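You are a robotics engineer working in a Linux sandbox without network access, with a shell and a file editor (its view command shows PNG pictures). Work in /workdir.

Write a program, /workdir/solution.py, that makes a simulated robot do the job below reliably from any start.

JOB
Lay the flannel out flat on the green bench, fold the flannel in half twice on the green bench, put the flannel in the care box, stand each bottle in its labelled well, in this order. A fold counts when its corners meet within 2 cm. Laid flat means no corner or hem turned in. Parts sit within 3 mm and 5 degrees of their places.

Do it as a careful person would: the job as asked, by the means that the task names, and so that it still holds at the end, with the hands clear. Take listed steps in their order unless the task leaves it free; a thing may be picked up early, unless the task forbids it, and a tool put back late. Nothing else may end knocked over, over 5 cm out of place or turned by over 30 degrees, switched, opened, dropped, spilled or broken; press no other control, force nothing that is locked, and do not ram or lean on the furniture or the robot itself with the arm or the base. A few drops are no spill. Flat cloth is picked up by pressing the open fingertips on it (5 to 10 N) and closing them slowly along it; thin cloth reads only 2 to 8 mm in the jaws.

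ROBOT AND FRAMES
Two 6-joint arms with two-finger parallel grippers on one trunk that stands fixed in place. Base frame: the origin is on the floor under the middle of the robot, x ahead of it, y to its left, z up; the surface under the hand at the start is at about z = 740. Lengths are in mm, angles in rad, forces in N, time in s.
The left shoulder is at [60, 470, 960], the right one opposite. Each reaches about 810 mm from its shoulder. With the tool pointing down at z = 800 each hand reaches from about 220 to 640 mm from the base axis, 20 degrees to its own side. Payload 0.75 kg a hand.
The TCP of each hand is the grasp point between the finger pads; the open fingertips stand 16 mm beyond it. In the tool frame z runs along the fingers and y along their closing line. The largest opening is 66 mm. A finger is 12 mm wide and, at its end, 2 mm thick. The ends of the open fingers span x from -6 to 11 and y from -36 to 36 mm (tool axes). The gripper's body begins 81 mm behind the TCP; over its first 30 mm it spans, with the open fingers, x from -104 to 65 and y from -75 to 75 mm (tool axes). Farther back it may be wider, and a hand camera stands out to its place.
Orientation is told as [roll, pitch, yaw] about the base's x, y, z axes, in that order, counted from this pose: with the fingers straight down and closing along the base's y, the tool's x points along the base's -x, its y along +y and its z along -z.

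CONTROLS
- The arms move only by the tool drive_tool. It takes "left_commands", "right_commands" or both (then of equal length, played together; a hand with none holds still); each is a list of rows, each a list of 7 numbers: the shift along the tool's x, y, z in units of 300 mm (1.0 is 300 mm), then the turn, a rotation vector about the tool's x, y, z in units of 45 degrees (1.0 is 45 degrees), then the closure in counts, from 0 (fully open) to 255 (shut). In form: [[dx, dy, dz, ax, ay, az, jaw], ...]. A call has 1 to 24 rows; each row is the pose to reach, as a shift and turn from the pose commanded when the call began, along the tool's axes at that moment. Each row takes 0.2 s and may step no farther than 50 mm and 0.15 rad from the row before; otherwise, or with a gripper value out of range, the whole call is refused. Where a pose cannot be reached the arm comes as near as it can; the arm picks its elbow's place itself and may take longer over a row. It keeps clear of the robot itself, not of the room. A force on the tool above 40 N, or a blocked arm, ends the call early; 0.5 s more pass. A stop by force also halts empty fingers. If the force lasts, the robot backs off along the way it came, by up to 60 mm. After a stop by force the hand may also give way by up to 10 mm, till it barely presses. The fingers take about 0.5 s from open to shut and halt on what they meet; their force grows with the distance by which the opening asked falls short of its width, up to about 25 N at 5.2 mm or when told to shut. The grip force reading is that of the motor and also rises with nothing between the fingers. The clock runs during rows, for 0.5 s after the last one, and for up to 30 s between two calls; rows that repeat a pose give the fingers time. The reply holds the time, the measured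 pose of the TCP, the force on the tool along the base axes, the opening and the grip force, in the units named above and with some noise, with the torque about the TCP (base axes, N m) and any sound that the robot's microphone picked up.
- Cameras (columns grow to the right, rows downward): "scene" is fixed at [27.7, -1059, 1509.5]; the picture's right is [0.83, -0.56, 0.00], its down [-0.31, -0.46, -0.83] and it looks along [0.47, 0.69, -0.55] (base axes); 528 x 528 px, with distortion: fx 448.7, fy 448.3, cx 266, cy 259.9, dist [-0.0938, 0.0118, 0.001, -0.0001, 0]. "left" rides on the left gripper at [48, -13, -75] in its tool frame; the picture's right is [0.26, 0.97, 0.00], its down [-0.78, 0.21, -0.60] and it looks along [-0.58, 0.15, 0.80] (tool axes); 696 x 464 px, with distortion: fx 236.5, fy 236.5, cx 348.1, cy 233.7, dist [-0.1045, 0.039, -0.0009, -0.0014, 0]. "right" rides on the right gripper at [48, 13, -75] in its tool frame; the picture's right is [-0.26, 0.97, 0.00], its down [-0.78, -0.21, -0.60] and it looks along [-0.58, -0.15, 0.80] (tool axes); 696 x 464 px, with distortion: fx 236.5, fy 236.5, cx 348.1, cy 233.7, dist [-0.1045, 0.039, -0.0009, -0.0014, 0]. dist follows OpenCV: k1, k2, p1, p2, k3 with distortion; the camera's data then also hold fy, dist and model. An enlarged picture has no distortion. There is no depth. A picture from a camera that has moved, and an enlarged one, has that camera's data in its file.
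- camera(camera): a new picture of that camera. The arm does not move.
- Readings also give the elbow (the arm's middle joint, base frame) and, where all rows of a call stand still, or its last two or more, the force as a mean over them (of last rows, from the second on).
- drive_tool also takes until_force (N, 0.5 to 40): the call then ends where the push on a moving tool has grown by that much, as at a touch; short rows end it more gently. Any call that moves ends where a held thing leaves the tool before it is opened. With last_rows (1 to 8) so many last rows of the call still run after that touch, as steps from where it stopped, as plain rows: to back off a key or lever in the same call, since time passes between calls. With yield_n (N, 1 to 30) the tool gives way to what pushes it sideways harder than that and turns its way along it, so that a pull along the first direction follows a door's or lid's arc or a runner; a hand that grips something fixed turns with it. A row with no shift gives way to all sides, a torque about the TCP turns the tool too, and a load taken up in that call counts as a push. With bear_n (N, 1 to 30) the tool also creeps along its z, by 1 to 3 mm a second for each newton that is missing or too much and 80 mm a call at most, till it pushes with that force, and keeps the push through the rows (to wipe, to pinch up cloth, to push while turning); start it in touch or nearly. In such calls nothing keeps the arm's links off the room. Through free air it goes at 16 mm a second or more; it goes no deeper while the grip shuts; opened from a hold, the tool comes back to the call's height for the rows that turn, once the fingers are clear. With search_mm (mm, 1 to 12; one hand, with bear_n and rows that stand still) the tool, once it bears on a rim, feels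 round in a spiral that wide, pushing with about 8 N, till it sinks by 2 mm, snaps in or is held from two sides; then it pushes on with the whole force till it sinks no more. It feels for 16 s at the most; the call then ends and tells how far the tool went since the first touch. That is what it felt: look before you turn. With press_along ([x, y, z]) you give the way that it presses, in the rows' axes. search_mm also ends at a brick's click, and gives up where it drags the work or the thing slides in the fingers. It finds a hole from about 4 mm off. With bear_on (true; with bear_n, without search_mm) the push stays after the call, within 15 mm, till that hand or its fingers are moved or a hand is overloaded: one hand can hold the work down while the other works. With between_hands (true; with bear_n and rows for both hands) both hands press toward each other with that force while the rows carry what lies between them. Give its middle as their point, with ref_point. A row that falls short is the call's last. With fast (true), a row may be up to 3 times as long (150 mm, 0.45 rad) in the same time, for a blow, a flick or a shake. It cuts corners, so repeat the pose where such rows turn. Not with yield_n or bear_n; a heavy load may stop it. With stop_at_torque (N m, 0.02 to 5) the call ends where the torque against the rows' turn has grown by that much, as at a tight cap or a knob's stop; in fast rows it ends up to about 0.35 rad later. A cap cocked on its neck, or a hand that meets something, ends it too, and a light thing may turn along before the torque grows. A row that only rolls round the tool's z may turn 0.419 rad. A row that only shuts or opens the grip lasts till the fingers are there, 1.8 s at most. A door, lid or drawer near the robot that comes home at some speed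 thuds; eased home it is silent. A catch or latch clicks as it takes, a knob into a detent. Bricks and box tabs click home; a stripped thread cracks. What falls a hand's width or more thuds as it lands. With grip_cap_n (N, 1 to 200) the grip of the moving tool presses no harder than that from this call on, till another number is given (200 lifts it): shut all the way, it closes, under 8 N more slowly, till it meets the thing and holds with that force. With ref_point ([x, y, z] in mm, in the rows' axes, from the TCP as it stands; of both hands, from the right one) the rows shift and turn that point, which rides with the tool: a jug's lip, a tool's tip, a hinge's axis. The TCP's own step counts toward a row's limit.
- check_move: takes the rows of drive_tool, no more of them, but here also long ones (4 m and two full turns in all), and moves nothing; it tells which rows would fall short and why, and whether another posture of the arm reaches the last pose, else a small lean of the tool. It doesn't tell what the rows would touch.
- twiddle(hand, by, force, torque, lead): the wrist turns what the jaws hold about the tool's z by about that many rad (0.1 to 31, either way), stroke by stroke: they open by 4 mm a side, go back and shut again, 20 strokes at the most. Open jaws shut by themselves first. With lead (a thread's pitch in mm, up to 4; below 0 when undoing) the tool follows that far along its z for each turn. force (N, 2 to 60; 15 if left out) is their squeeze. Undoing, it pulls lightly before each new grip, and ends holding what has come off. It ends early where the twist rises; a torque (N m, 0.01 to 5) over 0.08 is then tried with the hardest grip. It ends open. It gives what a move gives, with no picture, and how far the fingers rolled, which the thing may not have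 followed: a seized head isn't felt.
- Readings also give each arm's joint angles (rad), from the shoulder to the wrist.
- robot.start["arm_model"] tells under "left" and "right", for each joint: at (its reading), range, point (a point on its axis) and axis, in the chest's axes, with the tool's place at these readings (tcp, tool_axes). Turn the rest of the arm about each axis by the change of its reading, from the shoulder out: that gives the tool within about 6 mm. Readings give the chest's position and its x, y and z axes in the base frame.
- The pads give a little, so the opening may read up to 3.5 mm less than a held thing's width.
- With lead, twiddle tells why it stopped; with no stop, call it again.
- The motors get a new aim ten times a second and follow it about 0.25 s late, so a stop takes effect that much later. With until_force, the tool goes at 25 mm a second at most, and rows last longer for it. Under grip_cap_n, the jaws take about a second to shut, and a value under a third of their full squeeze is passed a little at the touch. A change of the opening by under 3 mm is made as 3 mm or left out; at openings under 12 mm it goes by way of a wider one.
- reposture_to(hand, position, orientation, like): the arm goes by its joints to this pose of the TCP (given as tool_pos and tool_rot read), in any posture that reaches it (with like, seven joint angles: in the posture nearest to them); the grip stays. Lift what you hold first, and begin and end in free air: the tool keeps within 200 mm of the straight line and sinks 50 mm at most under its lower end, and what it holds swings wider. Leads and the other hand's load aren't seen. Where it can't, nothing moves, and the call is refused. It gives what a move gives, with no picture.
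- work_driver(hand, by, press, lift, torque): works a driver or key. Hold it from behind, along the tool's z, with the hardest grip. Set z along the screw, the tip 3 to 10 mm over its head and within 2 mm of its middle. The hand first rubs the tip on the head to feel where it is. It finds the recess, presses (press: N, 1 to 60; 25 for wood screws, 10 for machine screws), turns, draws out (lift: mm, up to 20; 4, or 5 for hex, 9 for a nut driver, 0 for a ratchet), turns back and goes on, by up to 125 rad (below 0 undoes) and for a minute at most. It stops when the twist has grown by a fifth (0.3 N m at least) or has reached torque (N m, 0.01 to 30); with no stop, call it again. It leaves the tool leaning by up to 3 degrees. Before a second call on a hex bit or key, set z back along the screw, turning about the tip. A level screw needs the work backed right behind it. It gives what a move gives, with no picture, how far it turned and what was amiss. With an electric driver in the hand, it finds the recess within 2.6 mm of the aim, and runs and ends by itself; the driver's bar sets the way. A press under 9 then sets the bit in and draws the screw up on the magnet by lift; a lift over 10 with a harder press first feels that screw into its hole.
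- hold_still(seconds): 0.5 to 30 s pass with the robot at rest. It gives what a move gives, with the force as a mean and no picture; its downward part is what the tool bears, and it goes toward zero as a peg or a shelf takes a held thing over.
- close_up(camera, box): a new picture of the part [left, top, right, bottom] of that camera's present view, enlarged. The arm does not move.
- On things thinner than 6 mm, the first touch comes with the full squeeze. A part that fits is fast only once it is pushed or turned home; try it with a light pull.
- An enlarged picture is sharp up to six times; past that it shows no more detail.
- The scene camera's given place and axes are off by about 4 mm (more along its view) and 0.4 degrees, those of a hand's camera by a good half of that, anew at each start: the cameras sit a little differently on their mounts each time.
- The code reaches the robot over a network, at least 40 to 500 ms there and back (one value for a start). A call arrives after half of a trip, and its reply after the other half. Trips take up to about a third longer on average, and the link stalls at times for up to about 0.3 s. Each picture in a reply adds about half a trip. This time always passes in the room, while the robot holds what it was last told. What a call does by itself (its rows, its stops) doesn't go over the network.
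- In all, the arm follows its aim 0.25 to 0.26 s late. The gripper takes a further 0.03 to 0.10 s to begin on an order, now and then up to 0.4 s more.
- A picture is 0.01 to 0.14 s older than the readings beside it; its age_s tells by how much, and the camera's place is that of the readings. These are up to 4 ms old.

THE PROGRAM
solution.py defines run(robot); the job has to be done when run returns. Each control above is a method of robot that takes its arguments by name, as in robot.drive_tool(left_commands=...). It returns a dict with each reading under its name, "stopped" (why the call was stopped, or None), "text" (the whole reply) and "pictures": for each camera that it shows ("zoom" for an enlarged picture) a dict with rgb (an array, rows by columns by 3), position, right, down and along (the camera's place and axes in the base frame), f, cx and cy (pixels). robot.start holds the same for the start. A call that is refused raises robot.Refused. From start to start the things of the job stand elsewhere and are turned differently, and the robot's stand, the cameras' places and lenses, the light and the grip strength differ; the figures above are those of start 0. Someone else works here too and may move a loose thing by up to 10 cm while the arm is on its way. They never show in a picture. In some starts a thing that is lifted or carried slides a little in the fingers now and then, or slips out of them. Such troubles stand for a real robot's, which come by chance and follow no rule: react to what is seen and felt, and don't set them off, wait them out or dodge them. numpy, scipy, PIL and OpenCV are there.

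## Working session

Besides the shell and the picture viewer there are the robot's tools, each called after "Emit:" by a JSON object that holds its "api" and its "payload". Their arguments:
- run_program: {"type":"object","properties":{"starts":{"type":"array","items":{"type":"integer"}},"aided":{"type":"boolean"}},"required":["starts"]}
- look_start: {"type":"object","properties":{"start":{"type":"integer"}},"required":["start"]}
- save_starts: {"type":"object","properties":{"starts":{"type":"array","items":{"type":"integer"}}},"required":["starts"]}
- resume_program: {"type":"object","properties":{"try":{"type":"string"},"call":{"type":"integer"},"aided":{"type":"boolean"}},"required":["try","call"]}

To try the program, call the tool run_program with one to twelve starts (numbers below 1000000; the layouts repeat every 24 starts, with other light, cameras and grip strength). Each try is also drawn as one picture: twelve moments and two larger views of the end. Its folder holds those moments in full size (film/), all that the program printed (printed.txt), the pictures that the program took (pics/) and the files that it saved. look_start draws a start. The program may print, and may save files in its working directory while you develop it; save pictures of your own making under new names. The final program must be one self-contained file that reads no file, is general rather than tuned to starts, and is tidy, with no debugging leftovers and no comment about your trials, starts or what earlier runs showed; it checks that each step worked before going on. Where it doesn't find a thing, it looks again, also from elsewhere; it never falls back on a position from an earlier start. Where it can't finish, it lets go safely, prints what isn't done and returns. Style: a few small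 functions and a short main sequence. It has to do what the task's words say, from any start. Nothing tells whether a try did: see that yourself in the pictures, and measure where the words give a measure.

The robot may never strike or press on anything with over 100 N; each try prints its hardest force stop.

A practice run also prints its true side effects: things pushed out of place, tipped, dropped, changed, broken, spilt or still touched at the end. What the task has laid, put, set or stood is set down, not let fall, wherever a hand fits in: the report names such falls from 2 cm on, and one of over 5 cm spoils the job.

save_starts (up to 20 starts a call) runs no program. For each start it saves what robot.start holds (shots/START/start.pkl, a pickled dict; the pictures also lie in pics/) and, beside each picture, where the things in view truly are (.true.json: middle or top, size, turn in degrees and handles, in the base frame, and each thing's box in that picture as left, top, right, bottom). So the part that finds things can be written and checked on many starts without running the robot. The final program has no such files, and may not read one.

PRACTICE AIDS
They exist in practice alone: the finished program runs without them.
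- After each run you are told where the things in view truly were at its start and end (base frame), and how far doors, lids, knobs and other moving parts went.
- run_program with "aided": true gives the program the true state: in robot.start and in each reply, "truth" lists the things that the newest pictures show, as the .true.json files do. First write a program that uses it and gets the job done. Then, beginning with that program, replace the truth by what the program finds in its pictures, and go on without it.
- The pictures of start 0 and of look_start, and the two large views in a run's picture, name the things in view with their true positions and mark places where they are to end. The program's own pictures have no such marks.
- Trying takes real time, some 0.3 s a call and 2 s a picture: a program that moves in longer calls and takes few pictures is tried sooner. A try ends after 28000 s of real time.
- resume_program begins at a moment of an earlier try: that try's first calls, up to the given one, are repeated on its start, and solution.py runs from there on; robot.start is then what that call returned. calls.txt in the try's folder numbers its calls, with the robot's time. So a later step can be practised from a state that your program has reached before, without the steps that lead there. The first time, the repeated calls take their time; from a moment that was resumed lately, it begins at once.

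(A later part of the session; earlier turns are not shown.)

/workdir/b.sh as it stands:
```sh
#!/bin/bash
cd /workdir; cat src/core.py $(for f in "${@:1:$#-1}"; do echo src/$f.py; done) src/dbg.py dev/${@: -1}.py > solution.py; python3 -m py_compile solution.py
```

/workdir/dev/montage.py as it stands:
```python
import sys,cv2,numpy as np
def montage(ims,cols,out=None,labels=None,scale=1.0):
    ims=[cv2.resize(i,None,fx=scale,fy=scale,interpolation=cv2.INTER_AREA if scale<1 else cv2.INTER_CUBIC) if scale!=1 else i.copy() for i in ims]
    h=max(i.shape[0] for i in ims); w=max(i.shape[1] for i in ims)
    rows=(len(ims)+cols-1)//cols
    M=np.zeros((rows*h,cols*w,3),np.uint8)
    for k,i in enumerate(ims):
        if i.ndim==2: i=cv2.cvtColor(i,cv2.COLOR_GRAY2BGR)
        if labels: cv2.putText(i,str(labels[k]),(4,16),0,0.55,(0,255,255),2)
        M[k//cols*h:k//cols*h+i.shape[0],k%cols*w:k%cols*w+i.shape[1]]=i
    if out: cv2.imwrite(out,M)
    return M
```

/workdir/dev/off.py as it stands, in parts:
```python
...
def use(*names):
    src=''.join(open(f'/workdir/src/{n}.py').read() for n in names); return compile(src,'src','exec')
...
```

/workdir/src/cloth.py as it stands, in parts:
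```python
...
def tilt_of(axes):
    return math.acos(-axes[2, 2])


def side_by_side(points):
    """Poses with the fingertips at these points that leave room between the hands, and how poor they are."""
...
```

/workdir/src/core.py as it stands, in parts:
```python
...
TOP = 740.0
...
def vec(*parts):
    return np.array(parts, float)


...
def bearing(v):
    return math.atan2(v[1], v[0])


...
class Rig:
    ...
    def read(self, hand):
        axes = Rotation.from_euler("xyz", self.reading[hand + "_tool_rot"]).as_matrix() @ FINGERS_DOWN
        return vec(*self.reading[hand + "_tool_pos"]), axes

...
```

```bash
cd /workdir; cat src/core.py
```

```text
"""Lay the flannel flat, fold it twice, put it in the care box and stand the bottles in their wells."""
import copy
import math

import cv2
import numpy as np
from scipy.optimize import least_squares
from scipy.spatial.transform import Rotation

# The robot (mm, rad).
HANDS = ("left", "right")
SIDE = {"left": 1, "right": -1}
SHOULDER = {hand: np.array([60.0, 470.0 * SIDE[hand], 960.0]) for hand in HANDS}
UPPER_ARM, FOREARM, HAND_LENGTH, TIP, OPEN = 305.9, 300.0, 199.7, 16.0, 66.0
WRIST_REACH = 572.0
HAND_BALLS = np.array([[0, 0, -22, 22], [0, 0, -65, 40], [0, 48, -120, 36], [0, -48, -120, 36], [48, 0, -100, 22],
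                       [-50, 0, -135, 36], [-100, 0, -125, 38], [0, 0, -165, 42]], float)
FINGERS_DOWN = np.diag([-1.0, 1.0, -1.0])
UP = np.array([0.0, 0.0, 1.0])

# The things (mm); places on the box count from the middle of its compartment.
TOP = 740.0
BENCH_HALF = np.array([297.0, 547.0])
BENCH_COLOUR = np.array([85.0, 115.0, 85.0])
BOX_CORNERS = np.array([[108.0, 109, 0], [-108, 109, 0], [-108, -161, 0], [108, -161, 0]])
BOX_HEIGHT = 32.0
CLOTH = 280.0


class Trouble(Exception):
    """A step has not worked."""


# ---------------------------------------------------------------- geometry

def vec(*parts):
    return np.array(parts, float)


def norm(v):
    return np.linalg.norm(v, axis=-1)


def unit(v):
    return v / np.maximum(norm(v), 1e-9)[..., None]


def at_height(point, height):
    return vec(point[0], point[1], TOP + height)


def turn(rotvec):
    return Rotation.from_rotvec(rotvec).as_matrix()


def turn_between(old, new):
    return Rotation.from_matrix(new @ old.T).as_rotvec()


def bearing(v):
    return math.atan2(v[1], v[0])


def toward(angle):
    return vec(math.cos(angle), math.sin(angle), 0)


def facing(yaw, tilt=0.0):
    """Tool axes with the fingers leaning by tilt toward yaw; they close along a level line."""
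    return turn(UP * yaw) @ turn(vec(0, -tilt, 0)) @ FINGERS_DOWN


def reaches(hand, tip, axes):
    return norm(tip - (HAND_LENGTH + TIP) * axes[:, 2] - SHOULDER[hand]) <= WRIST_REACH


def reaching(hand, tip, spin=0.0, tilt=0.0):
    """A pose with the fingertips at tip, leaning no more than the arm's length asks for."""
    yaw = bearing(tip - SHOULDER[hand]) + spin
    while not reaches(hand, tip, facing(yaw, tilt)) and tilt < 1.5:
        tilt += 0.02
    return tip, facing(yaw, tilt)


def joint_lines(hand, tcp, axes):
    """Direction of, and a point on, each joint's axis with the tool at this pose."""
    shoulder, wrist = SHOULDER[hand], tcp - HAND_LENGTH * axes[:, 2]
    ahead = toward(bearing(wrist - shoulder))
    across = np.cross(UP, ahead)
    span = min(norm(wrist - shoulder), UPPER_ARM + FOREARM - 1)
    rise = math.atan2((wrist - shoulder)[2], (wrist - shoulder) @ ahead)
    rise += math.acos((UPPER_ARM ** 2 + span ** 2 - FOREARM ** 2) / (2 * UPPER_ARM * span))
    elbow = shoulder + UPPER_ARM * (ahead * math.cos(rise) + UP * math.sin(rise))
    forearm = unit(wrist - elbow)
    bend = unit(np.cross(forearm, axes[:, 2]))
    bend *= 1 if bend @ across >= 0 else -1
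    return (np.array([UP, across, across, forearm, bend, axes[:, 2]]),
            np.array([shoulder, shoulder, elbow, wrist, wrist, wrist]))


def balls(hand, tip, axes):
    """Middles and radii of balls that cover the hand and the forearm."""
    elbow, wrist = joint_lines(hand, tip - TIP * axes[:, 2], axes)[1][2:4]
    return (np.vstack([tip + HAND_BALLS[:, :3] @ axes.T, np.linspace(wrist, elbow, 5)]),
            np.r_[HAND_BALLS[:, 3], [42] * 5])


def room_between(one, other):
    return (norm(one[0][:, None] - other[0]) - one[1][:, None] - other[1]).min()


def true_pose(lines, tcp, axes, error):
    """Where the tool is, given its read pose and the offsets of the joints (0-5) and stand (6-11)."""
    directions, points = lines
    turns = turn(np.vstack([error[9:12], directions * error[:6, None]]))
    for rotation, point in zip(turns[::-1], [*points[::-1], points[0]]):
        tcp, axes = point + rotation @ (tcp - point), rotation @ axes
    return tcp + error[6:9], axes


# ---------------------------------------------------------------- pictures

class View:
    """A picture, with its colours scaled to the bench's green, and its camera."""

    def __init__(self, picture, gain):
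        self.position = vec(*picture["position"])
        self.axes = np.array([picture["right"], picture["down"], picture["along"]], float)
        self.focal = vec(picture["f"], picture.get("fy", picture["f"]))
        self.centre = vec(picture["cx"], picture["cy"])
        self.dist = vec(*picture.get("dist", [0] * 5))
        rgb = cv2.GaussianBlur(picture["rgb"].astype(np.float32), (0, 0), 0.7)
        green = (rgb[..., 1] > 1.08 * np.maximum(rgb[..., 0], rgb[..., 2])) & (rgb[..., 1] > 35)
        self.gain = BENCH_COLOUR / np.median(rgb[green], 0) if green.mean() > 0.03 else gain
        self.rgb = rgb * self.gain.astype(np.float32)

    def moved(self, rotation, position):
        view = copy.copy(self)
        view.axes, view.position = self.axes @ rotation.T, position
        return view

    def project(self, points):
        local = (points - self.position) @ self.axes.T
        depth = np.maximum(local[..., 2], 1e-3)
        x, y = local[..., 0] / depth, local[..., 1] / depth
        k1, k2, p1, p2, k3 = self.dist
        r2 = np.minimum(x * x + y * y, 6)
        radial = 1 + r2 * (k1 + r2 * (k2 + r2 * k3))
        bent = np.stack([x * radial + 2 * p1 * x * y + p2 * (r2 + 2 * x * x),
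                         y * radial + 2 * p2 * x * y + p1 * (r2 + 2 * y * y)], -1)
        return np.clip(self.centre + self.focal * bent, -1e4, 1e4)

    def rays(self, pixels):
        bent = ((pixels - self.centre) / self.focal).reshape(-1, 1, 2)
        flat = cv2.undistortPointsIter(bent, np.eye(3), self.dist, None, None, (3, 30, 1e-7))
        return unit(np.c_[flat[:, 0], np.ones(len(flat))] @ self.axes)

    def colours(self, pixels):
        """Colours at a 2-D array of pixels; black outside the picture."""
        return cv2.remap(self.rgb, pixels.astype(np.float32), None, cv2.INTER_LINEAR)

    def from_above(self, points):
        return self.colours(self.project(points))


def is_green(rgb):
    return (rgb[..., 1] > 1.15 * np.maximum(rgb[..., 0], rgb[..., 2])) & (rgb[..., 1] > 22)


def is_blue(rgb):
    return (rgb[..., 2] > 1.12 * rgb[..., 0]) & (rgb[..., 2] > 0.95 * rgb[..., 1]) & (rgb[..., 2] > 12)


def is_warm(rgb):
    return (rgb[..., 0] > 0.92 * rgb[..., 1]) & (rgb[..., 0] > 1.15 * rgb[..., 2]) & (rgb[..., 1] > 30)


def is_orange(rgb):
    return (rgb[..., 0] > 1.25 * rgb[..., 1]) & (rgb[..., 0] > 1.6 * rgb[..., 2]) & (rgb[..., 0] > 30)


def grid(middle, half, step, height=0.0):
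    """Points of a level plane, as rows along x and columns along y."""
    xs, ys = (np.arange(-h, h + step / 2, step) for h in np.broadcast_to(half, 2))
    return np.stack(np.meshgrid(middle[0] + xs, middle[1] + ys, [TOP + height], indexing="ij"), -1)[:, :, 0]


# ---------------------------------------------------------------- the robot

class Rig:
    """The robot and what is known of its errors. A pose is the fingertips' place and the tool's axes."""

    def __init__(self, robot):
        self.robot, self.reading = robot, robot.start
        self.gap = {hand: OPEN if robot.start[hand + "_finger_gap"] > 12 else 0.0 for hand in HANDS}
        self.error = {"left": np.zeros(18), "right": np.zeros(18), "scene": np.zeros(6)}
        self.gain = {camera: np.ones(3) for camera in self.error}
        self.scene = self.picture("scene")
        self.bench = self.box = None

    def read(self, hand):
        axes = Rotation.from_euler("xyz", self.reading[hand + "_tool_rot"]).as_matrix() @ FINGERS_DOWN
        return vec(*self.reading[hand + "_tool_pos"]), axes

    def corrected(self, hand, tcp, axes):
        tcp, axes = true_pose(joint_lines(hand, tcp, axes), tcp, axes, self.error[hand])
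        return tcp + TIP * axes[:, 2], axes

    def pose(self, hand):
        return self.corrected(hand, *self.read(hand))

    def tip(self, hand):
        return self.pose(hand)[0]

    def as_read(self, hand, tip, axes):
        """The reading at which the fingertips truly have this pose."""
        tcp, read_axes = tip - TIP * axes[:, 2], axes
        for _ in range(3):
            got_tip, got_axes = self.corrected(hand, tcp, read_axes)
            tcp, read_axes = tcp + tip - got_tip, axes @ got_axes.T @ read_axes
        return tcp, read_axes

    def drive(self, shifts, may_stop=False, **options):
        """One call. shifts: for each hand, rows of (shift, turn, gap) in the base's axes."""
        commands = {}
        for hand, rows in shifts.items():
            axes = self.read(hand)[1]
            commands[hand + "_commands"] = [
                np.r_[shift @ axes / 300, rotvec @ axes / (math.pi / 4), 255 * (1 - gap / OPEN)].tolist()
                for shift, rotvec, gap in rows]
            self.gap[hand] = rows[-1][2]
        try:
            self.reading = self.robot.drive_tool(**commands, **options)
        except self.robot.Refused as refusal:
            raise Trouble(f"a move was refused: {refusal}") from None
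        if self.reading["stopped"] and not may_stop:
            raise Trouble(self.reading["stopped"])
        return self.reading["stopped"]

    def move(self, paths, step=42.0, ease=1, **options):
        """Takes each hand through its list of poses, the hands keeping in step.

        Speed changes are spread over ease rows; five rows keep a hanging cloth from swinging."""
        poses = {hand: [self.read(hand)] for hand in paths}
        for k in range(max(map(len, paths.values()))):
            legs = {}
            for hand, path in paths.items():
                (tcp, axes), goal = poses[hand][-1], self.as_read(hand, *path[min(k, len(path) - 1)])
                legs[hand] = tcp, axes, goal[0] - tcp, turn_between(axes, goal[1])
            count = max(math.ceil(max(norm(leg[2]) / step, norm(leg[3]) / 0.12, 1)) for leg in legs.values())
            for hand, (tcp, axes, shift, rotvec) in legs.items():
                poses[hand] += [(tcp + shift * f, turn(rotvec * f) @ axes) for f in np.arange(1, count + 1) / count]
        total = len(poses[hand]) - 1
        size = math.ceil(total / math.ceil(total / (25 - ease)))
        for first in range(0, total, size):
            shifts = {}
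            for hand, path in poses.items():
                tcp, axes = path[first]
                rows = np.array([np.r_[p - tcp, turn_between(axes, a)] for p, a in path[first:first + size + 1]])
                rows = np.pad(rows, ((ease - 1, ease - 1), (0, 0)), "edge")
                rows = [rows[k:k + ease].mean(0) for k in range(1, len(rows) - ease + 1)]
                shifts[hand] = [(row[:3], row[3:], self.gap[hand]) for row in rows]
            if self.drive(shifts, **options):
                return True
        return False

    def settle(self, goals, within=1.5, angle=0.012):
        """Brings the hands to these poses, making up for the sag and friction of the joints."""
        for _ in range(5):
            off = {hand: [goal] for hand, goal in goals.items()
                   if norm(goal[0] - self.tip(hand)) > within or norm(turn_between(self.pose(hand)[1], goal[1])) > angle}
            if not off:
                break
            self.move(off)

    def grip(self, hands, gap):
        self.drive({hand: [(np.zeros(3), np.zeros(3), gap)] * 2 for hand in hands})

    def picture(self, camera, box=None):
        if box is None:
            picture = self.robot.camera(camera=camera)["pictures"][camera]
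        else:
            picture = self.robot.close_up(camera=camera, box=[int(b) for b in box])["pictures"]["zoom"]
        view = View(picture, self.gain[camera])
        view.camera, self.gain[camera] = camera, view.gain
        if camera in HANDS:
            view.tool = self.read(camera)
            view.lines = joint_lines(camera, *view.tool)
        return view

    def look(self, camera, box=None):
        return placed(self.picture(camera, box), self.error[camera])

    def enlarged(self, point, radius):
        """The scene camera's picture of a ball, without corrections."""
        half = np.clip(radius * self.scene.focal[0] / norm(point - self.scene.position), 44, 260)
        middle = np.clip(self.scene.project(point), half, np.array(self.scene.rgb.shape[1::-1]) - 1 - half)
        return self.picture("scene", [*(middle - half), *(middle + half)])

    def look_at(self, point, radius):
        return placed(self.enlarged(point, radius), self.error["scene"])


def placed(view, error):
    """The view with its camera where it truly is; a hand's error ends with that of its camera's mount."""
    if view.camera == "scene":
        return view.moved(turn(error[:3]), view.position + error[3:6])
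    tcp, axes = view.tool
    true_tcp, true_axes = true_pose(view.lines, tcp, axes, error)
    return view.moved(true_axes @ turn(error[15:18]) @ axes.T,
                      true_tcp + true_axes @ ((view.position - tcp) @ axes + error[12:15]))


# ---------------------------------------------------------------- the bench, the box and the calibration

def on_box(box, points):
    """Base-frame places of points given on the box, whose place is (x, y, yaw)."""
    return at_height(box, 0) + points @ turn(UP * box[2]).T


def borders(bench, box, eye):
    """Points along the borders of the green as seen from eye, the way to the green, and which are the box's."""
    points, normals, of_box = [], [], []
    signs = np.array([[1, 1], [1, -1], [-1, -1], [-1, 1]])
    for corners, boxed in ((np.c_[bench + signs * BENCH_HALF, [TOP] * 4], False), (on_box(box, BOX_CORNERS), True)):
        for a, b in zip(corners, np.roll(corners, -1, 0)):
            normal = unit(np.cross(b - a, UP))
            line = a + np.outer(np.linspace(0.05, 0.95, 16 if boxed else 36), b - a)
            points.append(line + UP * BOX_HEIGHT * (boxed and (eye - a) @ normal < 0))
            normals += [normal] * len(line)
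            of_box += [boxed] * len(line)
    return np.vstack(points), np.array(normals), np.array(of_box)


def find_borders(view, points, normals, of_box, window):
    """Looks across each expected border for the step into green: its pixel, its normal, whether it shows."""
    pixels = view.project(points)
    along = unit(view.project(points + np.cross(normals, UP)) - pixels)
    across = np.c_[along[:, 1], -along[:, 0]]
    across *= np.sign(((view.project(points + normals) - pixels) * across).sum(1))[:, None]
    steps = np.arange(-window - 3, window + 3.1, 0.5)
    rgb = view.colours(pixels[:, None] + across[:, None] * steps[:, None])
    greenness = np.maximum(rgb[..., 1] - np.maximum(rgb[..., 0], rgb[..., 2]), -12)
    slope = greenness[:, 7:-5] - greenness[:, 5:-7]
    other = np.where(of_box[:, None], is_blue(rgb), is_warm(rgb))
    likely = is_green(rgb)[:, 11:-1] & (other[:, 1:-11] | other[:, 3:-9])
    slope_at = slope * cv2.dilate(likely.astype(np.uint8), np.ones((1, 7)))
    best = np.clip(slope_at.argmax(1), 1, slope.shape[1] - 2)
    before, peak, after = (slope[np.arange(len(best)), best + k] for k in (-1, 0, 1))
    fraction = np.clip(0.5 * (before - after) / (before - 2 * peak + after - 1e-6), -1, 1)
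    shows = (slope_at.max(1) > 4) & (best == slope_at.argmax(1)) & ((points - view.position) @ view.axes[2] > 30)
    shows &= (pixels > 8).all(1) & (pixels < np.array(view.rgb.shape[1::-1]) - 8).all(1)
    return pixels + across * (steps[best + 6] + 0.5 * fraction)[:, None], across, shows


def fit_borders(views, model, guess, spread, windows):
    """Finds the values at which model(view, values) = (placed view, border points...) fits the pictures."""
    values = guess
    for window in windows:
        seen = []
        for view in views:
            camera, outline = model(view, values)
            seen.append(find_borders(camera, *outline, window))

        def misfit(trial):
            parts = []
            for view, (pixels, across, shows) in zip(views, seen):
                camera, outline = model(view, trial)
                parts.append(((camera.project(outline[0][shows]) - pixels[shows]) * across[shows]).sum(1))
            return np.concatenate([*parts, (trial - guess) / spread * max(window / 4, 2)])

        fit = least_squares(misfit, values, x_scale=spread, loss="soft_l1", f_scale=window / 6, max_nfev=6)
        values = fit.x
    rest = np.abs(fit.fun[:-len(guess)])
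    return values, np.median(rest) if len(rest) > 25 else np.inf


def best_place(points, score, size):
    """The middle of the rectangle of this size (in cells) that holds the greatest score."""
    total = cv2.boxFilter(score.astype(np.float32), -1, (size[1], size[0]), borderType=cv2.BORDER_CONSTANT)
    return points[np.unravel_index(total.argmax(), total.shape)], total.max()


def rough_box(view, bench):
    points = grid(bench, BENCH_HALF, 4, BOX_HEIGHT / 2)
    rgb = view.from_above(points)
    place, share = best_place(points, 1.0 * (is_blue(rgb) & (rgb[..., 2] > 1.25 * rgb[..., 0])) - is_green(rgb), (54, 54))
    if share < 0.15:
        raise Trouble("the care box is not to be seen")
    return vec(place[0], place[1], 0)


def find_bench(rig):
    """Finds the bench and the box, and with them where the scene camera truly is."""
    view = rig.picture("scene")
    points = grid(vec(550, 0), (500, 1000), 4)
    rgb = view.from_above(points)
    place, share = best_place(points, 1.0 * is_green(rgb) - (is_warm(rgb) & (rgb[..., 1] > 70)), (148, 273))
    if share < 0.25:
        raise Trouble("the green bench is not to be seen")
    views = [rig.enlarged(place + vec(0, y, 0), 400) for y in (-290, 290)]

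    def model(view, values):
        return placed(view, values), borders(values[6:8], values[8:], view.position)

    guess = np.r_[np.zeros(6), place[:2], rough_box(view, place)]
    spread = vec(*[0.007] * 3, *[4] * 3, *[30] * 4, 0.1)
    values, rest = fit_borders(views, model, guess, spread, (20, 12, 6, 4, 3))
    if rest > 0.8:
        raise Trouble("the borders of the bench do not fit the picture")
    rig.error["scene"], rig.bench, rig.box = values[:6], values[6:8], values[8:]


def parked(rig, hand):
    """A drawn-back pose in which the arm hides least of the bench from the scene camera."""
    eye = rig.scene.position
    sights = unit(grid(vec(480, -70), (220, 450), 55).reshape(-1, 3) - eye)
    poses = [(SHOULDER[hand] + 250 * toward(-SIDE[hand] * yaw) + vec(0, 0, 60), facing(-SIDE[hand] * yaw, 0.2))
             for yaw in (0.0, 0.5, -0.5, 1.0, -1.0, -1.4)]

    def hidden(pose):
        wrist = joint_lines(hand, *pose)[1][3]
        parts = np.linspace(wrist, pose[0], 4) - eye
        return (norm(np.cross(sights[:, None], parts)).min(1) < 110).sum()

    return min(poses, key=hidden)


def park(rig, hands=HANDS):
    """Lifts the hands clear of the things on the bench and draws them back."""
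    paths = {}
    for hand in hands:
        tip, axes = rig.pose(hand)
        paths[hand] = [(tip + max(TOP + 150 - tip[2], 0) * unit(UP - 0.5 * axes[:, 2]), axes), parked(rig, hand)]
    rig.move(paths)


def calibrate(rig, hand):
    """Shows the hand's camera the bench from several postures and works out the arm's errors."""
    views = []
    for yaw, reach, height, tilt, spin in ((0.1, 300, 330, 0.1, 0.0), (0.2, 400, 240, 0.0, 1.4),
                                           (0.55, 420, 170, 0.1, 0.9), (0.8, 620, 210, 0.65, 0.0),
                                           (0.8, 430, 190, 0.1, -0.7), (0.5, 380, 280, 0.0, -1.4),
                                           (0.3, 560, 200, 0.5, -0.3), (0.7, 270, 340, 0.7, 0.0)):
        tip = at_height(SHOULDER[hand] + reach * toward(-SIDE[hand] * yaw), height)
        rig.move({hand: [reaching(hand, tip, -SIDE[hand] * spin, tilt)]})
        rig.grip([hand], OPEN)
        views.append(rig.picture(hand))
    park(rig, [hand])
    outlines = {id(view): borders(rig.bench, rig.box, view.position) for view in views}
    spread = np.repeat([0.04, 0.05, 6, 0.005, 2.5, 0.005], 3)
    rig.error[hand], rest = fit_borders(views, lambda view, values: (placed(view, values), outlines[id(view)]),
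                                        np.zeros(18), spread, (30, 18, 10, 6, 4, 3))
    if rest > 0.8:
        raise Trouble(f"the {hand} hand's pictures do not fit the bench")
```

```bash
cd /workdir; cat src/cloth.py; cat src/dbg.py; cat dev/e9.py; cat dev/off.py; cat dev/mv.py
```

```text
# ---------------------------------------------------------------- seeing the flannel

class Sheet:
    """The flannel's shape on the bench, as several views show it together."""
    CELL = 1.5

    def __init__(self, rig, views):
        self.points = grid(rig.bench, BENCH_HALF - 3, self.CELL, 1)
        pictures = [view.from_above(self.points) for view in views]
        green = np.any([is_green(rgb) for rgb in pictures], 0)
        orange = np.any([is_orange(rgb) for rgb in pictures], 0) & ~green
        orange = cv2.morphologyEx(orange.astype(np.uint8), cv2.MORPH_CLOSE, np.ones((3, 3)))
        contours = cv2.findContours(orange, cv2.RETR_EXTERNAL, cv2.CHAIN_APPROX_NONE)[0]
        contour = max(contours, key=cv2.contourArea, default=None)
        if contour is None or cv2.contourArea(contour) * self.CELL ** 2 < 1500:
            raise Trouble("the flannel is not to be seen")
        self.mask = cv2.drawContours(np.zeros_like(orange), [contour], 0, 1, -1) > 0
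        self.area = self.mask.sum() * self.CELL ** 2
        self.inside = self.points[self.mask]
        self.middle = self.inside.mean(0)
        cells = contour[:, 0, 1], contour[:, 0, 0]
        self.outline = self.points[cells]
        self.clear = cv2.dilate(green.astype(np.uint8), np.ones((9, 9)))[cells] > 0

    def farthest(self, origin):
        return self.outline[norm((self.outline - origin)[:, :2]).argmax()]

    def angles(self, cells):
        """The inner angle at each point of the outline, between the points so many cells to either side."""
        before, after = (np.roll(self.outline, k, 0) - self.outline for k in (cells, -cells))
        return np.arctan2(np.cross(after, before)[:, 2], (before * after).sum(1)) % math.tau

    def tips(self):
        """Points that stand out: for each its place, the way out and how much it looks like a corner (0 to 1)."""
        angles = np.array([self.angles(cells) for cells in (10, 20, 32)])
        sharp = angles[1]
        peaks = (sharp < 2.5) & np.all([sharp <= np.roll(sharp, k) for k in range(-14, 15)], 0)
        outward = unit(2 * self.outline - np.roll(self.outline, 20, 0) - np.roll(self.outline, -20, 0))
        square = np.exp(-(((angles - 1.62) / 0.3) ** 2).mean(0))
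        return [(self.outline[k], outward[k], square[k] * self.clear[k]) for k in np.flatnonzero(peaks)]

    def same_tip(self, point, outward):
        """The tip that another look showed at about this place."""
        near = self.outline[norm(self.outline - point) < 30]
        if len(near) == 0:
            raise Trouble("the flannel is no longer where it was")
        return near[(near @ outward).argmax()]

    def grip_near(self, point, yaw, gap, margin):
        """The place nearest to a point at which both open fingertips stand on the cloth."""
        depth = cv2.distanceTransform(self.mask.astype(np.uint8), cv2.DIST_L2, 5) * self.CELL
        places = self.inside[norm(self.inside - point) < 90]
        ends = [a * toward(yaw) + b * toward(yaw + math.pi / 2) for a in (-5, 5) for b in (-gap / 2 - 1, 0, gap / 2 + 1)]
        cells = np.round((places[:, None] + ends - self.points[0, 0])[..., :2] / self.CELL).astype(int)
        cells = np.clip(cells, 0, np.array(depth.shape) - 1)
        short = np.maximum(margin - depth[cells[..., 0], cells[..., 1]], 0).sum(1)
        return places[(norm(places - point) + 4 * short).argmin()]


def watching(hand, point):
    """A pose well above the bench from which the hand's camera sees around this point."""
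    way = (point - SHOULDER[hand]) * [1, 1, 0]
    reach = np.clip(norm(way) - 270, 240, 330)
    tilt = math.atan2(norm(way) - reach, 330) - 0.04
    return at_height(SHOULDER[hand] + reach * unit(way), 330), facing(bearing(way), tilt)


def survey(rig, point, hands=HANDS, radius=330):
    """The flannel as the scene camera and these empty hands see it."""
    rise(rig, hands)
    rig.gap.update({hand: OPEN for hand in hands})
    rig.move({hand: [watching(hand, point)] for hand in hands})
    views = [rig.look(hand) for hand in hands] + [rig.look_at(point, radius)]
    keep('survey', views, rig.bench)
    return Sheet(rig, views)


# ---------------------------------------------------------------- handling the flannel

def rise(rig, hands, height=130):
    low = {hand: rig.pose(hand) for hand in hands if rig.tip(hand)[2] < TOP + height - 20}
    if low:
        rig.move({hand: [(tip + (TOP + height - tip[2]) * unit(UP - 0.5 * axes[:, 2]), axes)]
                  for hand, (tip, axes) in low.items()})


def tilt_of(axes):
    return math.acos(-axes[2, 2])


def side_by_side(points):
    """Poses with the fingertips at these points that leave room between the hands, and how poor they are."""
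    options = {}
    for hand in HANDS:
        poses = [(spin, reaching(hand, points[hand], SIDE[hand] * spin, tilt))
                 for spin in (0, 0.4, 0.8, 1.2, -0.4) for tilt in (0, 0.45)]
        options[hand] = [(4 * abs(spin) + 20 * tilt_of(pose[1]) + 400 * max(tilt_of(pose[1]) - 0.75, 0)
                          * (points[hand][2] < TOP + 60), balls(hand, *pose), pose) for spin, pose in poses]
    cost, left, right = min(((a[0] + b[0] + 2 * max(45 - room_between(a[1], b[1]), 0), a[2], b[2])
                             for a in options["left"] for b in options["right"]), key=lambda option: option[0])
    return {"left": left, "right": right}, cost


def pinch(rig, hand, point, axes, gap, press=6.0):
    """Presses the open fingertips on the cloth and closes them slowly along it; tells whether they hold."""
    tip = at_height(point, 0) - 3 * toward(bearing(point - SHOULDER[hand]))  # pressing spreads the arm a little
    rig.gap[hand] = gap
    rig.move({hand: [(tip + 60 * UP, axes), (tip + 20 * UP, axes)]})
    rig.settle({hand: (tip + 15 * UP, axes)})
    gaps = [gap] * 11 + [*np.linspace(gap, 0, 11)] + [0.0] * 2
    if rig.drive({hand: [(np.zeros(3), np.zeros(3), g) for g in gaps]}, may_stop=True,
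                 bear_n=press, press_along=(-UP @ rig.read(hand)[1]).tolist()):
        rig.drive({hand: [(np.zeros(3), np.zeros(3), 0.0)] * 3}, may_stop=True)
    state(rig, hand, f'pinch {gap} at {point[:2]} roll {np.degrees(rig.pose(hand)[1][2,1]):.1f} d {np.sort(norm((own()-point)[:,:2]))[:2]}')
    return 0.6 < rig.reading[hand + "_finger_gap"] < 15


def take(rig, hand, point, outward, axes):
    """Pinches the cloth by one of its tips, after a close look."""
    for gap, margin in ((40, 4), (50, 6), (62, 8)):
        rig.gap[hand] = OPEN
        rig.move({hand: [(at_height(point - 25 * outward, 0) + 120 * unit(UP - axes[:, 2]), axes)]})
        view = rig.look(hand)
        keep('aim', [view], rig.bench)
        sheet = Sheet(rig, [view])
        point = sheet.same_tip(point, outward)
        if pinch(rig, hand, sheet.grip_near(point, bearing(-axes[:, 0]), gap, margin), axes, gap):
            return
        let_go(rig, [hand])
    raise Trouble("the fingers do not get hold of the flannel")


def let_go(rig, hands, gap=30.0):
    rig.drive({hand: [(np.zeros(3), np.zeros(3), g) for g in np.linspace(4, gap, 5)] for hand in hands})
    rise(rig, hands)


def fetch(rig, sheet, end):
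    """Lifts the flannel by one tip with the left hand and trails it toward the right arm."""
    point, outward, _ = max(sheet.tips(), key=lambda tip: tip[2] + norm(tip[0] - sheet.middle) / 100)
    take(rig, "left", point, outward, reaching("left", point)[1])
    track = [at_height(sheet.middle, 200), at_height(end + vec(0, 430, 0), 430)]
    rig.move({"left": [reaching("left", point) for point in track]}, 30, ease=5)
    track = [at_height(end + vec(0, along, 0), height) for along, height in ((370, 360), (190, 180), (0, 12))]
    rig.move({"left": [reaching("left", point) for point in track]}, 32, ease=5)
    let_go(rig, ["left"])


def holding(middle, half):
    return side_by_side({hand: middle + SIDE[hand] * half for hand in HANDS})[0]


def carry(rig, stations, step=30.0):
    rig.move({hand: [poses[hand] for poses in stations] for hand in HANDS}, step, ease=5)


def span(rig):
    return norm(rig.tip("left") - rig.tip("right"))


def lay(rig, end):
    """Lifts the flannel between the hands, pulls it taut and draws it out on the bench till they are at end."""
    ahead, across = vec(1, 0, 0), vec(0, 1, 0)
    middle, half = (rig.tip("left") + rig.tip("right")) / 2, (rig.tip("left") - rig.tip("right")) * [0.5, 0.5, 0]
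    start, width = at_height(end - (CLOTH + 40) * ahead, CLOTH + 25), norm(half)
    carry(rig, [holding(at_height(middle, 60), half),
                holding(at_height((middle + start) / 2, 250), width * unit(half + width * across)),
                holding(start, width * across)])
    poses = holding(start, width * across)
    rig.settle(poses, 4, 0.1)
    out = []
    for _ in range(14):
        before = span(rig)
        rig.move({hand: [(start + SIDE[hand] * (before / 2 + 8) * across, poses[hand][1])] for hand in HANDS})
        out.append((int(span(rig)), round(span(rig) - before), round(rig.reading['left_ft_force'][1]), round(rig.reading['right_ft_force'][1])))
        if span(rig) - before < 7 and len(out) > 1:
            break
    say('stretch', int(2*width), out, 'gaps', rig.reading['left_finger_gap'], rig.reading['right_finger_gap'])
    width = span(rig) / 2 - 3
    rig.settle(holding(start, width * across), 3, 0.1)
    snap(rig, 'hang2', at_height(start, 160), 280)
    carry(rig, [holding(at_height(end - back * ahead, height), width * across)
                for back, height in ((CLOTH - 30, CLOTH - 50), (130, 110), (0, 12))], 26)
    let_go(rig, HANDS)


def choose_pair(sheet):
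    """Two tips, most likely neighbouring corners, and the poses in which the hands take them."""
    tips = sheet.tips()
    nearest = min(tip[0][0] for tip in tips)
    options = []
    for left in tips:
        for right in tips:
            apart = norm(left[0] - right[0])
            if apart > 170 and left[0][1] > right[0][1] - 60:
                poses, cost = side_by_side({"left": left[0] - 25 * left[1], "right": right[0] - 25 * right[1]})
                trailing = min(left[0][0], right[0][0]) < nearest + 25
                score = left[2] + right[2] + trailing - abs(apart - CLOTH) / 60 - cost / 60
                options.append((score, cost, {"left": left, "right": right}, poses))
    return max((option for option in options if option[1] < 70), key=lambda option: option[0], default=None)


# ================= development aids
import pickle, time, traceback
np.set_printoptions(precision=1, suppress=True, linewidth=220)
class Spy:
    def __init__(s, robot):
        s.r=robot; s.start=robot.start; s.Refused=robot.Refused; s.n=0; s.truth={}; s.t0=time.time(); s.clock=0; s.log=[]; s.note(robot.start)
    def note(s, r):
        s.last=r
        s.fresh={}
        for t in r.get('truth') or []:
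            s.truth.setdefault(t['name'],{}).update(t)
        if 'clock' in r: s.clock=r['clock']
    def __getattr__(s, name):
        f=getattr(s.r,name)
        def call(**k):
            r=f(**k); s.n+=1; s.note(r)
            if r.get('stopped') and 'until_force' not in k: say('STOP', r['stopped'])
            return r
        return call
SPY=None
def say(*a):
    with open('log.txt','a') as f: print(f'[{SPY.n} t={SPY.clock:.0f} r={time.time()-SPY.t0:.0f}]',*a,file=f)
def dump(view,name):
    im=view.rgb if hasattr(view,'rgb') else view
    cv2.imwrite(f'v{SPY.n:03d}_{name}.jpg',np.clip(im,0,255).astype(np.uint8)[...,::-1],[1,92])
def keep(name,*things):
    def small(t):
        if isinstance(t,View):
            t=copy.copy(t); t.rgb=np.clip(t.rgb,0,255).astype(np.uint8); return dict(t.__dict__)
        if isinstance(t,(list,tuple)): return [small(u) for u in t]
        return t
    pickle.dump([small(things),copy.deepcopy(SPY.truth)],open(f'k{SPY.n:03d}_{name}.pkl','wb'))
def own(): return np.array(SPY.truth['flannel']['own_corners'])
def snap(rig,name,point=None,radius=260):
    v=rig.look_at(vec(*SPY.truth['flannel']['centre']) if point is None else point,radius); dump(v,name)
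    t=SPY.truth.get('flannel')
    if t: say(name,np.array(t['own_corners']).astype(int).tolist(),'open',t['lies_open'],'top',t['top_z'])
    return v
_fit=fit_borders
def fit_borders(views,*a,**k):
    t=time.time(); v,rest=_fit(views,*a,**k)
    if views[0].camera=='scene': say('fit scene',v[-5:],'rest %.2f'%rest)
    else: say('fit',views[0].camera,np.degrees(v[:6]),v[6:9],np.degrees(v[9:12]),v[12:15],np.degrees(v[15:18]),'rest %.2f'%rest,'%.0fs'%(time.time()-t))
    return v,rest
def begin(robot):
    global SPY
    SPY=Spy(robot); return Rig(SPY)
def cal_text(rig): return 'CAL='+repr(dict(error={k:np.round(v,5).tolist() for k,v in rig.error.items()},bench=np.round(rig.bench,2).tolist(),box=np.round(rig.box,4).tolist()))
def cal_load(rig,c):
    rig.error={k:np.array(v) for k,v in c['error'].items()}; rig.bench=np.array(c['bench']); rig.box=np.array(c['box'])
def state(rig,h,tag):
    r=rig.reading; say(tag,h,'tip',rig.tip(h),'tilt %.0f'%np.degrees(np.arccos(-rig.pose(h)[1][2,2])),'gap',r[h+'_finger_gap'],'F',r[h+'_ft_force'])
def setup(robot):
    rig=begin(robot); park(rig); find_bench(rig)
    for h in HANDS: calibrate(rig,h)
    say(cal_text(rig)); return rig
def run(robot):
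    rig=setup(robot); X=vec(1,0,0)
    end=vec(max(rig.bench[0]+5,575),max(rig.bench[1]+45,10),TOP)
    for k in range(5):
      try:
        sheet=survey(rig,end+vec(-130,200*(k==0),0)); snap(rig,'seen'); say('area %.2f'%(sheet.area/CLOTH**2))
        pair=choose_pair(sheet) if k else None
        if pair is None: park(rig,['right']); fetch(rig,sheet,end+vec(-170,-130,0)); continue
        say('pair %.1f %.0f'%pair[:2],[(t[0][:2].astype(int).tolist(),round(t[2],2)) for t in pair[2].values()])
        for h in HANDS: take(rig,h,*pair[2][h][:2],pair[3][h][1])
        lay(rig,end)
      except Trouble as t:
        say('TROUBLE',t); let_go(rig,HANDS)
    sheet=survey(rig,end-130*X); park(rig); snap(rig,'seen'); say('area %.2f'%(sheet.area/CLOTH**2))
import sys,glob,json,pickle,os
sys.path.insert(0,'/workdir/dev')
from montage import montage
def use(*names):
    src=''.join(open(f'/workdir/src/{n}.py').read() for n in names); return compile(src,'src','exec')
exec(use('core'))
np.set_printoptions(precision=1, suppress=True, linewidth=220)
def pic(f):
    c=json.load(open(f[:-4]+'.json')); c['rgb']=cv2.imread(f)[...,::-1].copy(); return c
def view(f,camera='scene'):
    v=View(pic(f),np.ones(3)); v.camera=camera; return v
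def bgr(v): return np.ascontiguousarray(np.clip(v.rgb if hasattr(v,'rgb') else v,0,255).astype(np.uint8)[...,::-1])
def unkeep(f):
    def big(t):
        if isinstance(t,dict) and 'rgb' in t:
            v=View.__new__(View); v.__dict__.update(t); v.rgb=v.rgb.astype(np.float32); return v
        if isinstance(t,list): return [big(u) for u in t]
        return t
    a,b=pickle.load(open(f,'rb')); return big(a),b
def dots(im,uv,col=(0,0,255),r=2):
    for u in np.reshape(uv,(-1,2)): cv2.circle(im,tuple(np.round(u).astype(int).tolist()),r,col,-1)
    return im
M0='/workdir/dev/m0.png'
import sys,glob,cv2,os
sys.path.insert(0,'/workdir/dev')
from montage import montage
pat=sys.argv[1]; cols=int(sys.argv[2]) if len(sys.argv)>2 else 4; sc=float(sys.argv[3]) if len(sys.argv)>3 else .75
f=sorted(glob.glob(pat))
if len(sys.argv)>4: f=eval('f['+sys.argv[4]+']')
ims=[cv2.imread(x) for x in f]
ims=[cv2.resize(i,None,fx=528/max(i.shape[:2]),fy=528/max(i.shape[:2]),interpolation=cv2.INTER_AREA) for i in ims]
montage(ims,cols,'/workdir/dev/m0.png',[(x.split('/')[-2].split('start')[-1]+' ' if '*' in pat.split('/')[1] else '')+os.path.basename(x)[:-4] for x in f],sc); print(len(f))
```

```bash
cd /workdir; sed -i 's/return math.acos(-axes\[2, 2\])/return math.acos(min(-axes[2, 2], 1))/' src/cloth.py; ./b.sh cloth e9; cat > dev/t1.py <<'E'
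exec(open('/workdir/dev/off.py').read()); exec(use('cloth'))
import time
t=time.time()
for x,y,z,w in [(575,10,12,140),(255,10,305,140),(400,10,200,140),(300,10,60,100),(600,60,12,140)]:
    p,c=side_by_side({'left':vec(x,y+w,TOP+z),'right':vec(x,y-w,TOP+z)})
    print(x,y,z,w,round(c),[(round(math.degrees(tilt_of(q[1]))),round(math.degrees(bearing(-q[1][:,0])))) for q in p.values()],time.time()-t)
E
python3 dev/t1.py
```

```text
575 10 12 140 8 [(9, -32), (13, 33)] 0.008414030075073242
255 10 305 140 2 [(0, -59), (0, 37)] 0.011958599090576172
400 10 200 140 0 [(0, -43), (0, 45)] 0.015427112579345703
300 10 60 100 6 [(0, 12), (0, 35)] 0.0189056396484375
600 60 12 140 12 [(9, -27), (26, 36)] 0.02746295928955078
```

Emit:
{"api": "run_program", "payload": {"starts": [0,2,4,9,12,14], "aided": true}}

```text
start 0: the program ran to its end; ended at 349 s after 233 calls; force stops 0; side effects: none; picture: runs/012_start0/film.png
truly, at the start (base frame, mm): flannel middle [448.0, 121.0, 763.0], its own corners [[504.0, 111.0, 741.0], [465.0, 24.0, 741.0], [409.0, 71.0, 741.0], [458.0, 191.0, 766.0]], 17% lying open; green bench top [498.0, -180.0, 740.0], turned -90.0 degrees; care box top [368.0, -444.0, 744.0], turned -90.0 degrees; polish bottle middle [713.0, -410.0, 791.0], turned 87.0 degrees; oil bottle middle [665.0, -357.0, 785.0], turned 58.0 degrees; care box middle [368.0, -470.0, 756.0], turned -90.0 degrees
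truly, at the end (base frame, mm): flannel middle [479.0, 25.0, 744.0], its own corners [[538.0, -112.0, 743.0], [601.0, 132.0, 758.0], [379.0, 176.0, 741.0], [379.0, -83.0, 741.0]], 75% lying open; green bench top [498.0, -180.0, 740.0], turned -90.0 degrees; care box top [368.0, -444.0, 744.0], turned -90.0 degrees; polish bottle middle [713.0, -410.0, 791.0], turned 87.0 degrees; oil bottle middle [665.0, -357.0, 785.0], turned 58.0 degrees; blue plug middle [416.0, 490.0, 747.0], turned -90.0 degrees; blue plug middle [416.0, 610.0, 747.0], turned -90.0 degrees; white plug middle [410.0, 659.0, 746.0], turned -90.0 degrees; care box middle [368.0, -470.0, 756.0], turned -90.0 degrees

start 2: the program ran to its end; ended at 366 s after 223 calls; force stops 0; side effects: none; picture: runs/012_start2/film.png
truly, at the start (base frame, mm): flannel middle [394.0, 102.0, 763.0], its own corners [[455.0, 103.0, 741.0], [478.0, 40.0, 763.0], [357.0, 38.0, 741.0], [364.0, 232.0, 741.0]], 24% lying open; green bench top [498.0, -130.0, 740.0], turned -90.0 degrees; care box top [368.0, -394.0, 744.0], turned -90.0 degrees; polish bottle middle [616.0, -368.0, 791.0], turned 53.0 degrees; oil bottle middle [696.0, -484.0, 785.0], turned -8.0 degrees; care box middle [368.0, -420.0, 756.0], turned -90.0 degrees
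truly, at the end (base frame, mm): flannel middle [472.0, 17.0, 742.0], its own corners [[331.0, 179.0, 741.0], [615.0, 164.0, 760.0], [612.0, -137.0, 744.0], [326.0, -134.0, 743.0]], 96% lying open; green bench top [498.0, -130.0, 740.0], turned -90.0 degrees; care box top [368.0, -394.0, 744.0], turned -90.0 degrees; polish bottle middle [616.0, -368.0, 791.0], turned 53.0 degrees; oil bottle middle [696.0, -484.0, 785.0], turned -8.0 degrees; blue plug middle [416.0, 540.0, 747.0], turned -90.0 degrees; care box middle [368.0, -420.0, 756.0], turned -90.0 degrees; blue lead middle [299.0, 600.0, 743.0]; blue plug middle [416.0, 660.0, 747.0], turned -90.0 degrees; white plug middle [410.0, 709.0, 746.0], turned -90.0 degrees

start 4: the program ran to its end; ended at 347 s after 221 calls; force stops 0; side effects: none; picture: runs/012_start4/film.png
truly, at the start (base frame, mm): flannel middle [460.0, 199.0, 765.0], its own corners [[501.0, 184.0, 741.0], [438.0, 103.0, 741.0], [414.0, 166.0, 742.0], [473.0, 348.0, 742.0]], 24% lying open; green bench top [498.0, -80.0, 740.0], turned -90.0 degrees; care box top [368.0, -344.0, 744.0], turned -90.0 degrees; polish bottle middle [630.0, -526.0, 791.0], turned 46.0 degrees; oil bottle middle [573.0, -292.0, 785.0], turned -140.0 degrees; care box middle [368.0, -370.0, 756.0], turned -90.0 degrees
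truly, at the end (base frame, mm): flannel middle [511.0, 15.0, 744.0], its own corners [[523.0, -138.0, 743.0], [428.0, -93.0, 741.0], [405.0, 180.0, 741.0], [565.0, 118.0, 742.0]], 67% lying open; green bench top [498.0, -80.0, 740.0], turned -90.0 degrees; care box top [368.0, -344.0, 744.0], turned -90.0 degrees; polish bottle middle [630.0, -526.0, 791.0], turned 46.0 degrees; oil bottle middle [573.0, -292.0, 785.0], turned -140.0 degrees; blue plug middle [416.0, 590.0, 747.0], turned -90.0 degrees; blue lead middle [299.0, 650.0, 743.0]; blue plug middle [416.0, 710.0, 747.0], turned -90.0 degrees; white plug middle [409.0, 759.0, 746.0], turned -90.0 degrees; saddle middle [408.0, -880.0, 747.0], turned -95.0 degrees

start 9: the program ran to its end; ended at 345 s after 210 calls; force stops 0; side effects: none; picture: runs/012_start9/film.png
truly, at the start (base frame, mm): flannel middle [495.0, 362.0, 763.0], its own corners [[532.0, 371.0, 741.0], [522.0, 273.0, 741.0], [460.0, 315.0, 741.0], [452.0, 494.0, 742.0]], 25% lying open; green bench top [598.0, 20.0, 740.0], turned -90.0 degrees; care box top [468.0, -244.0, 744.0], turned -90.0 degrees; polish bottle middle [709.0, -231.0, 791.0], turned 159.0 degrees; oil bottle middle [734.0, -336.0, 785.0], turned 10.0 degrees; saddle middle [508.0, -780.0, 747.0], turned -95.0 degrees; height wheel middle [463.0, -845.0, 744.0], turned -90.0 degrees; saddle middle [558.0, -780.0, 747.0], turned -91.0 degrees; tailpiece middle [573.0, -835.0, 747.0], turned -92.0 degrees; saddle middle [608.0, -780.0, 747.0], turned -87.0 degrees; bridge bar middle [573.0, -895.0, 745.0], turned -88.0 degrees; saddle middle [658.0, -780.0, 747.0], turned -83.0 degrees
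truly, at the end (base frame, mm): flannel middle [532.0, 49.0, 744.0], its own corners [[619.0, 154.0, 745.0], [432.0, 226.0, 741.0], [380.0, -14.0, 744.0], [604.0, -75.0, 755.0]], 71% lying open; green bench top [598.0, 20.0, 740.0], turned -90.0 degrees; care box top [468.0, -244.0, 744.0], turned -90.0 degrees; polish bottle middle [709.0, -231.0, 791.0], turned 159.0 degrees; oil bottle middle [734.0, -336.0, 785.0], turned 10.0 degrees; blue lead middle [399.0, 750.0, 743.0]; care box middle [468.0, -270.0, 756.0], turned -90.0 degrees; blue plug middle [516.0, 690.0, 747.0], turned -90.0 degrees

start 12: the program ran to its end; ended at 408 s after 233 calls; force stops 0; side effects: none; picture: runs/012_start12/film.png
truly, at the start (base frame, mm): flannel middle [478.0, 189.0, 765.0], its own corners [[521.0, 176.0, 741.0], [460.0, 90.0, 741.0], [436.0, 146.0, 742.0], [483.0, 332.0, 741.0]], 24% lying open; green bench top [498.0, -80.0, 740.0], turned -90.0 degrees; care box top [368.0, -344.0, 744.0], turned -90.0 degrees; polish bottle middle [622.0, -233.0, 791.0], turned 86.0 degrees; oil bottle middle [704.0, -268.0, 785.0], turned 151.0 degrees; saddle middle [408.0, -880.0, 747.0], turned -95.0 degrees; height wheel middle [363.0, -945.0, 744.0], turned -90.0 degrees; saddle middle [458.0, -880.0, 747.0], turned -91.0 degrees; saddle middle [508.0, -880.0, 747.0], turned -87.0 degrees; tailpiece middle [473.0, -935.0, 747.0], turned -92.0 degrees; saddle middle [558.0, -880.0, 747.0], turned -83.0 degrees; bridge bar middle [473.0, -995.0, 745.0], turned -88.0 degrees
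truly, at the end (base frame, mm): flannel middle [252.0, -133.0, 751.0], its own corners [[272.0, -88.0, 741.0], [330.0, -180.0, 742.0], [194.0, -213.0, 661.0], [222.0, -144.0, 741.0]], 25% lying open; green bench top [498.0, -80.0, 740.0], turned -90.0 degrees; care box top [368.0, -344.0, 744.0], turned -90.0 degrees; polish bottle middle [622.0, -233.0, 791.0], turned 86.0 degrees; oil bottle middle [704.0, -268.0, 785.0], turned 151.0 degrees; blue plug middle [416.0, 590.0, 747.0], turned -90.0 degrees; blue lead middle [299.0, 650.0, 743.0]; care box middle [368.0, -370.0, 756.0], turned -90.0 degrees; blue plug middle [416.0, 710.0, 747.0], turned -90.0 degrees; white plug middle [410.0, 759.0, 746.0], turned -90.0 degrees

start 14: the program crashed; ended at 287 s after 153 calls; force stops 0; side effects: ck flannel on the floor; picture: runs/012_start14/film.png
truly, at the start (base frame, mm): flannel middle [449.0, 288.0, 760.0], its own corners [[500.0, 277.0, 741.0], [446.0, 199.0, 741.0], [367.0, 279.0, 749.0], [436.0, 430.0, 741.0]], 23% lying open; green bench top [548.0, 20.0, 740.0], turned -90.0 degrees; care box top [418.0, -244.0, 744.0], turned -90.0 degrees; polish bottle middle [581.0, -433.0, 791.0], turned -155.0 degrees; oil bottle middle [648.0, -292.0, 785.0], turned 88.0 degrees; saddle middle [458.0, -780.0, 747.0], turned -95.0 degrees; height wheel middle [413.0, -845.0, 744.0], turned -90.0 degrees; saddle middle [508.0, -780.0, 747.0], turned -91.0 degrees; tailpiece middle [523.0, -835.0, 747.0], turned -92.0 degrees; saddle middle [558.0, -780.0, 747.0], turned -87.0 degrees; bridge bar middle [523.0, -895.0, 745.0], turned -88.0 degrees; saddle middle [608.0, -780.0, 747.0], turned -83.0 degrees
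truly, at the end (base frame, mm): flannel middle [240.0, 138.0, 19.0], its own corners [[355.0, 32.0, 1.0], [129.0, 110.0, 47.0], [185.0, 221.0, 1.0], [383.0, 98.0, 12.0]], 40% lying open; green bench top [548.0, 20.0, 740.0], turned -90.0 degrees; care box top [418.0, -244.0, 744.0], turned -90.0 degrees; polish bottle middle [581.0, -433.0, 791.0], turned -155.0 degrees; oil bottle middle [648.0, -292.0, 785.0], turned 88.0 degrees; care box middle [418.0, -270.0, 756.0], turned -90.0 degrees
Traceback (most recent call last):
  File "solution.py", line 729, in run
    sheet=survey(rig,end-130*X); park(rig); snap(rig,'seen'); say('area %.2f'%(sheet.area/CLOTH**2))
  File "solution.py", line 532, in survey
    return Sheet(rig, views)
  File "solution.py", line 473, in __init__
    raise Trouble("the flannel is not to be seen")
<run_path>.Trouble: the flannel is not to be seen
```

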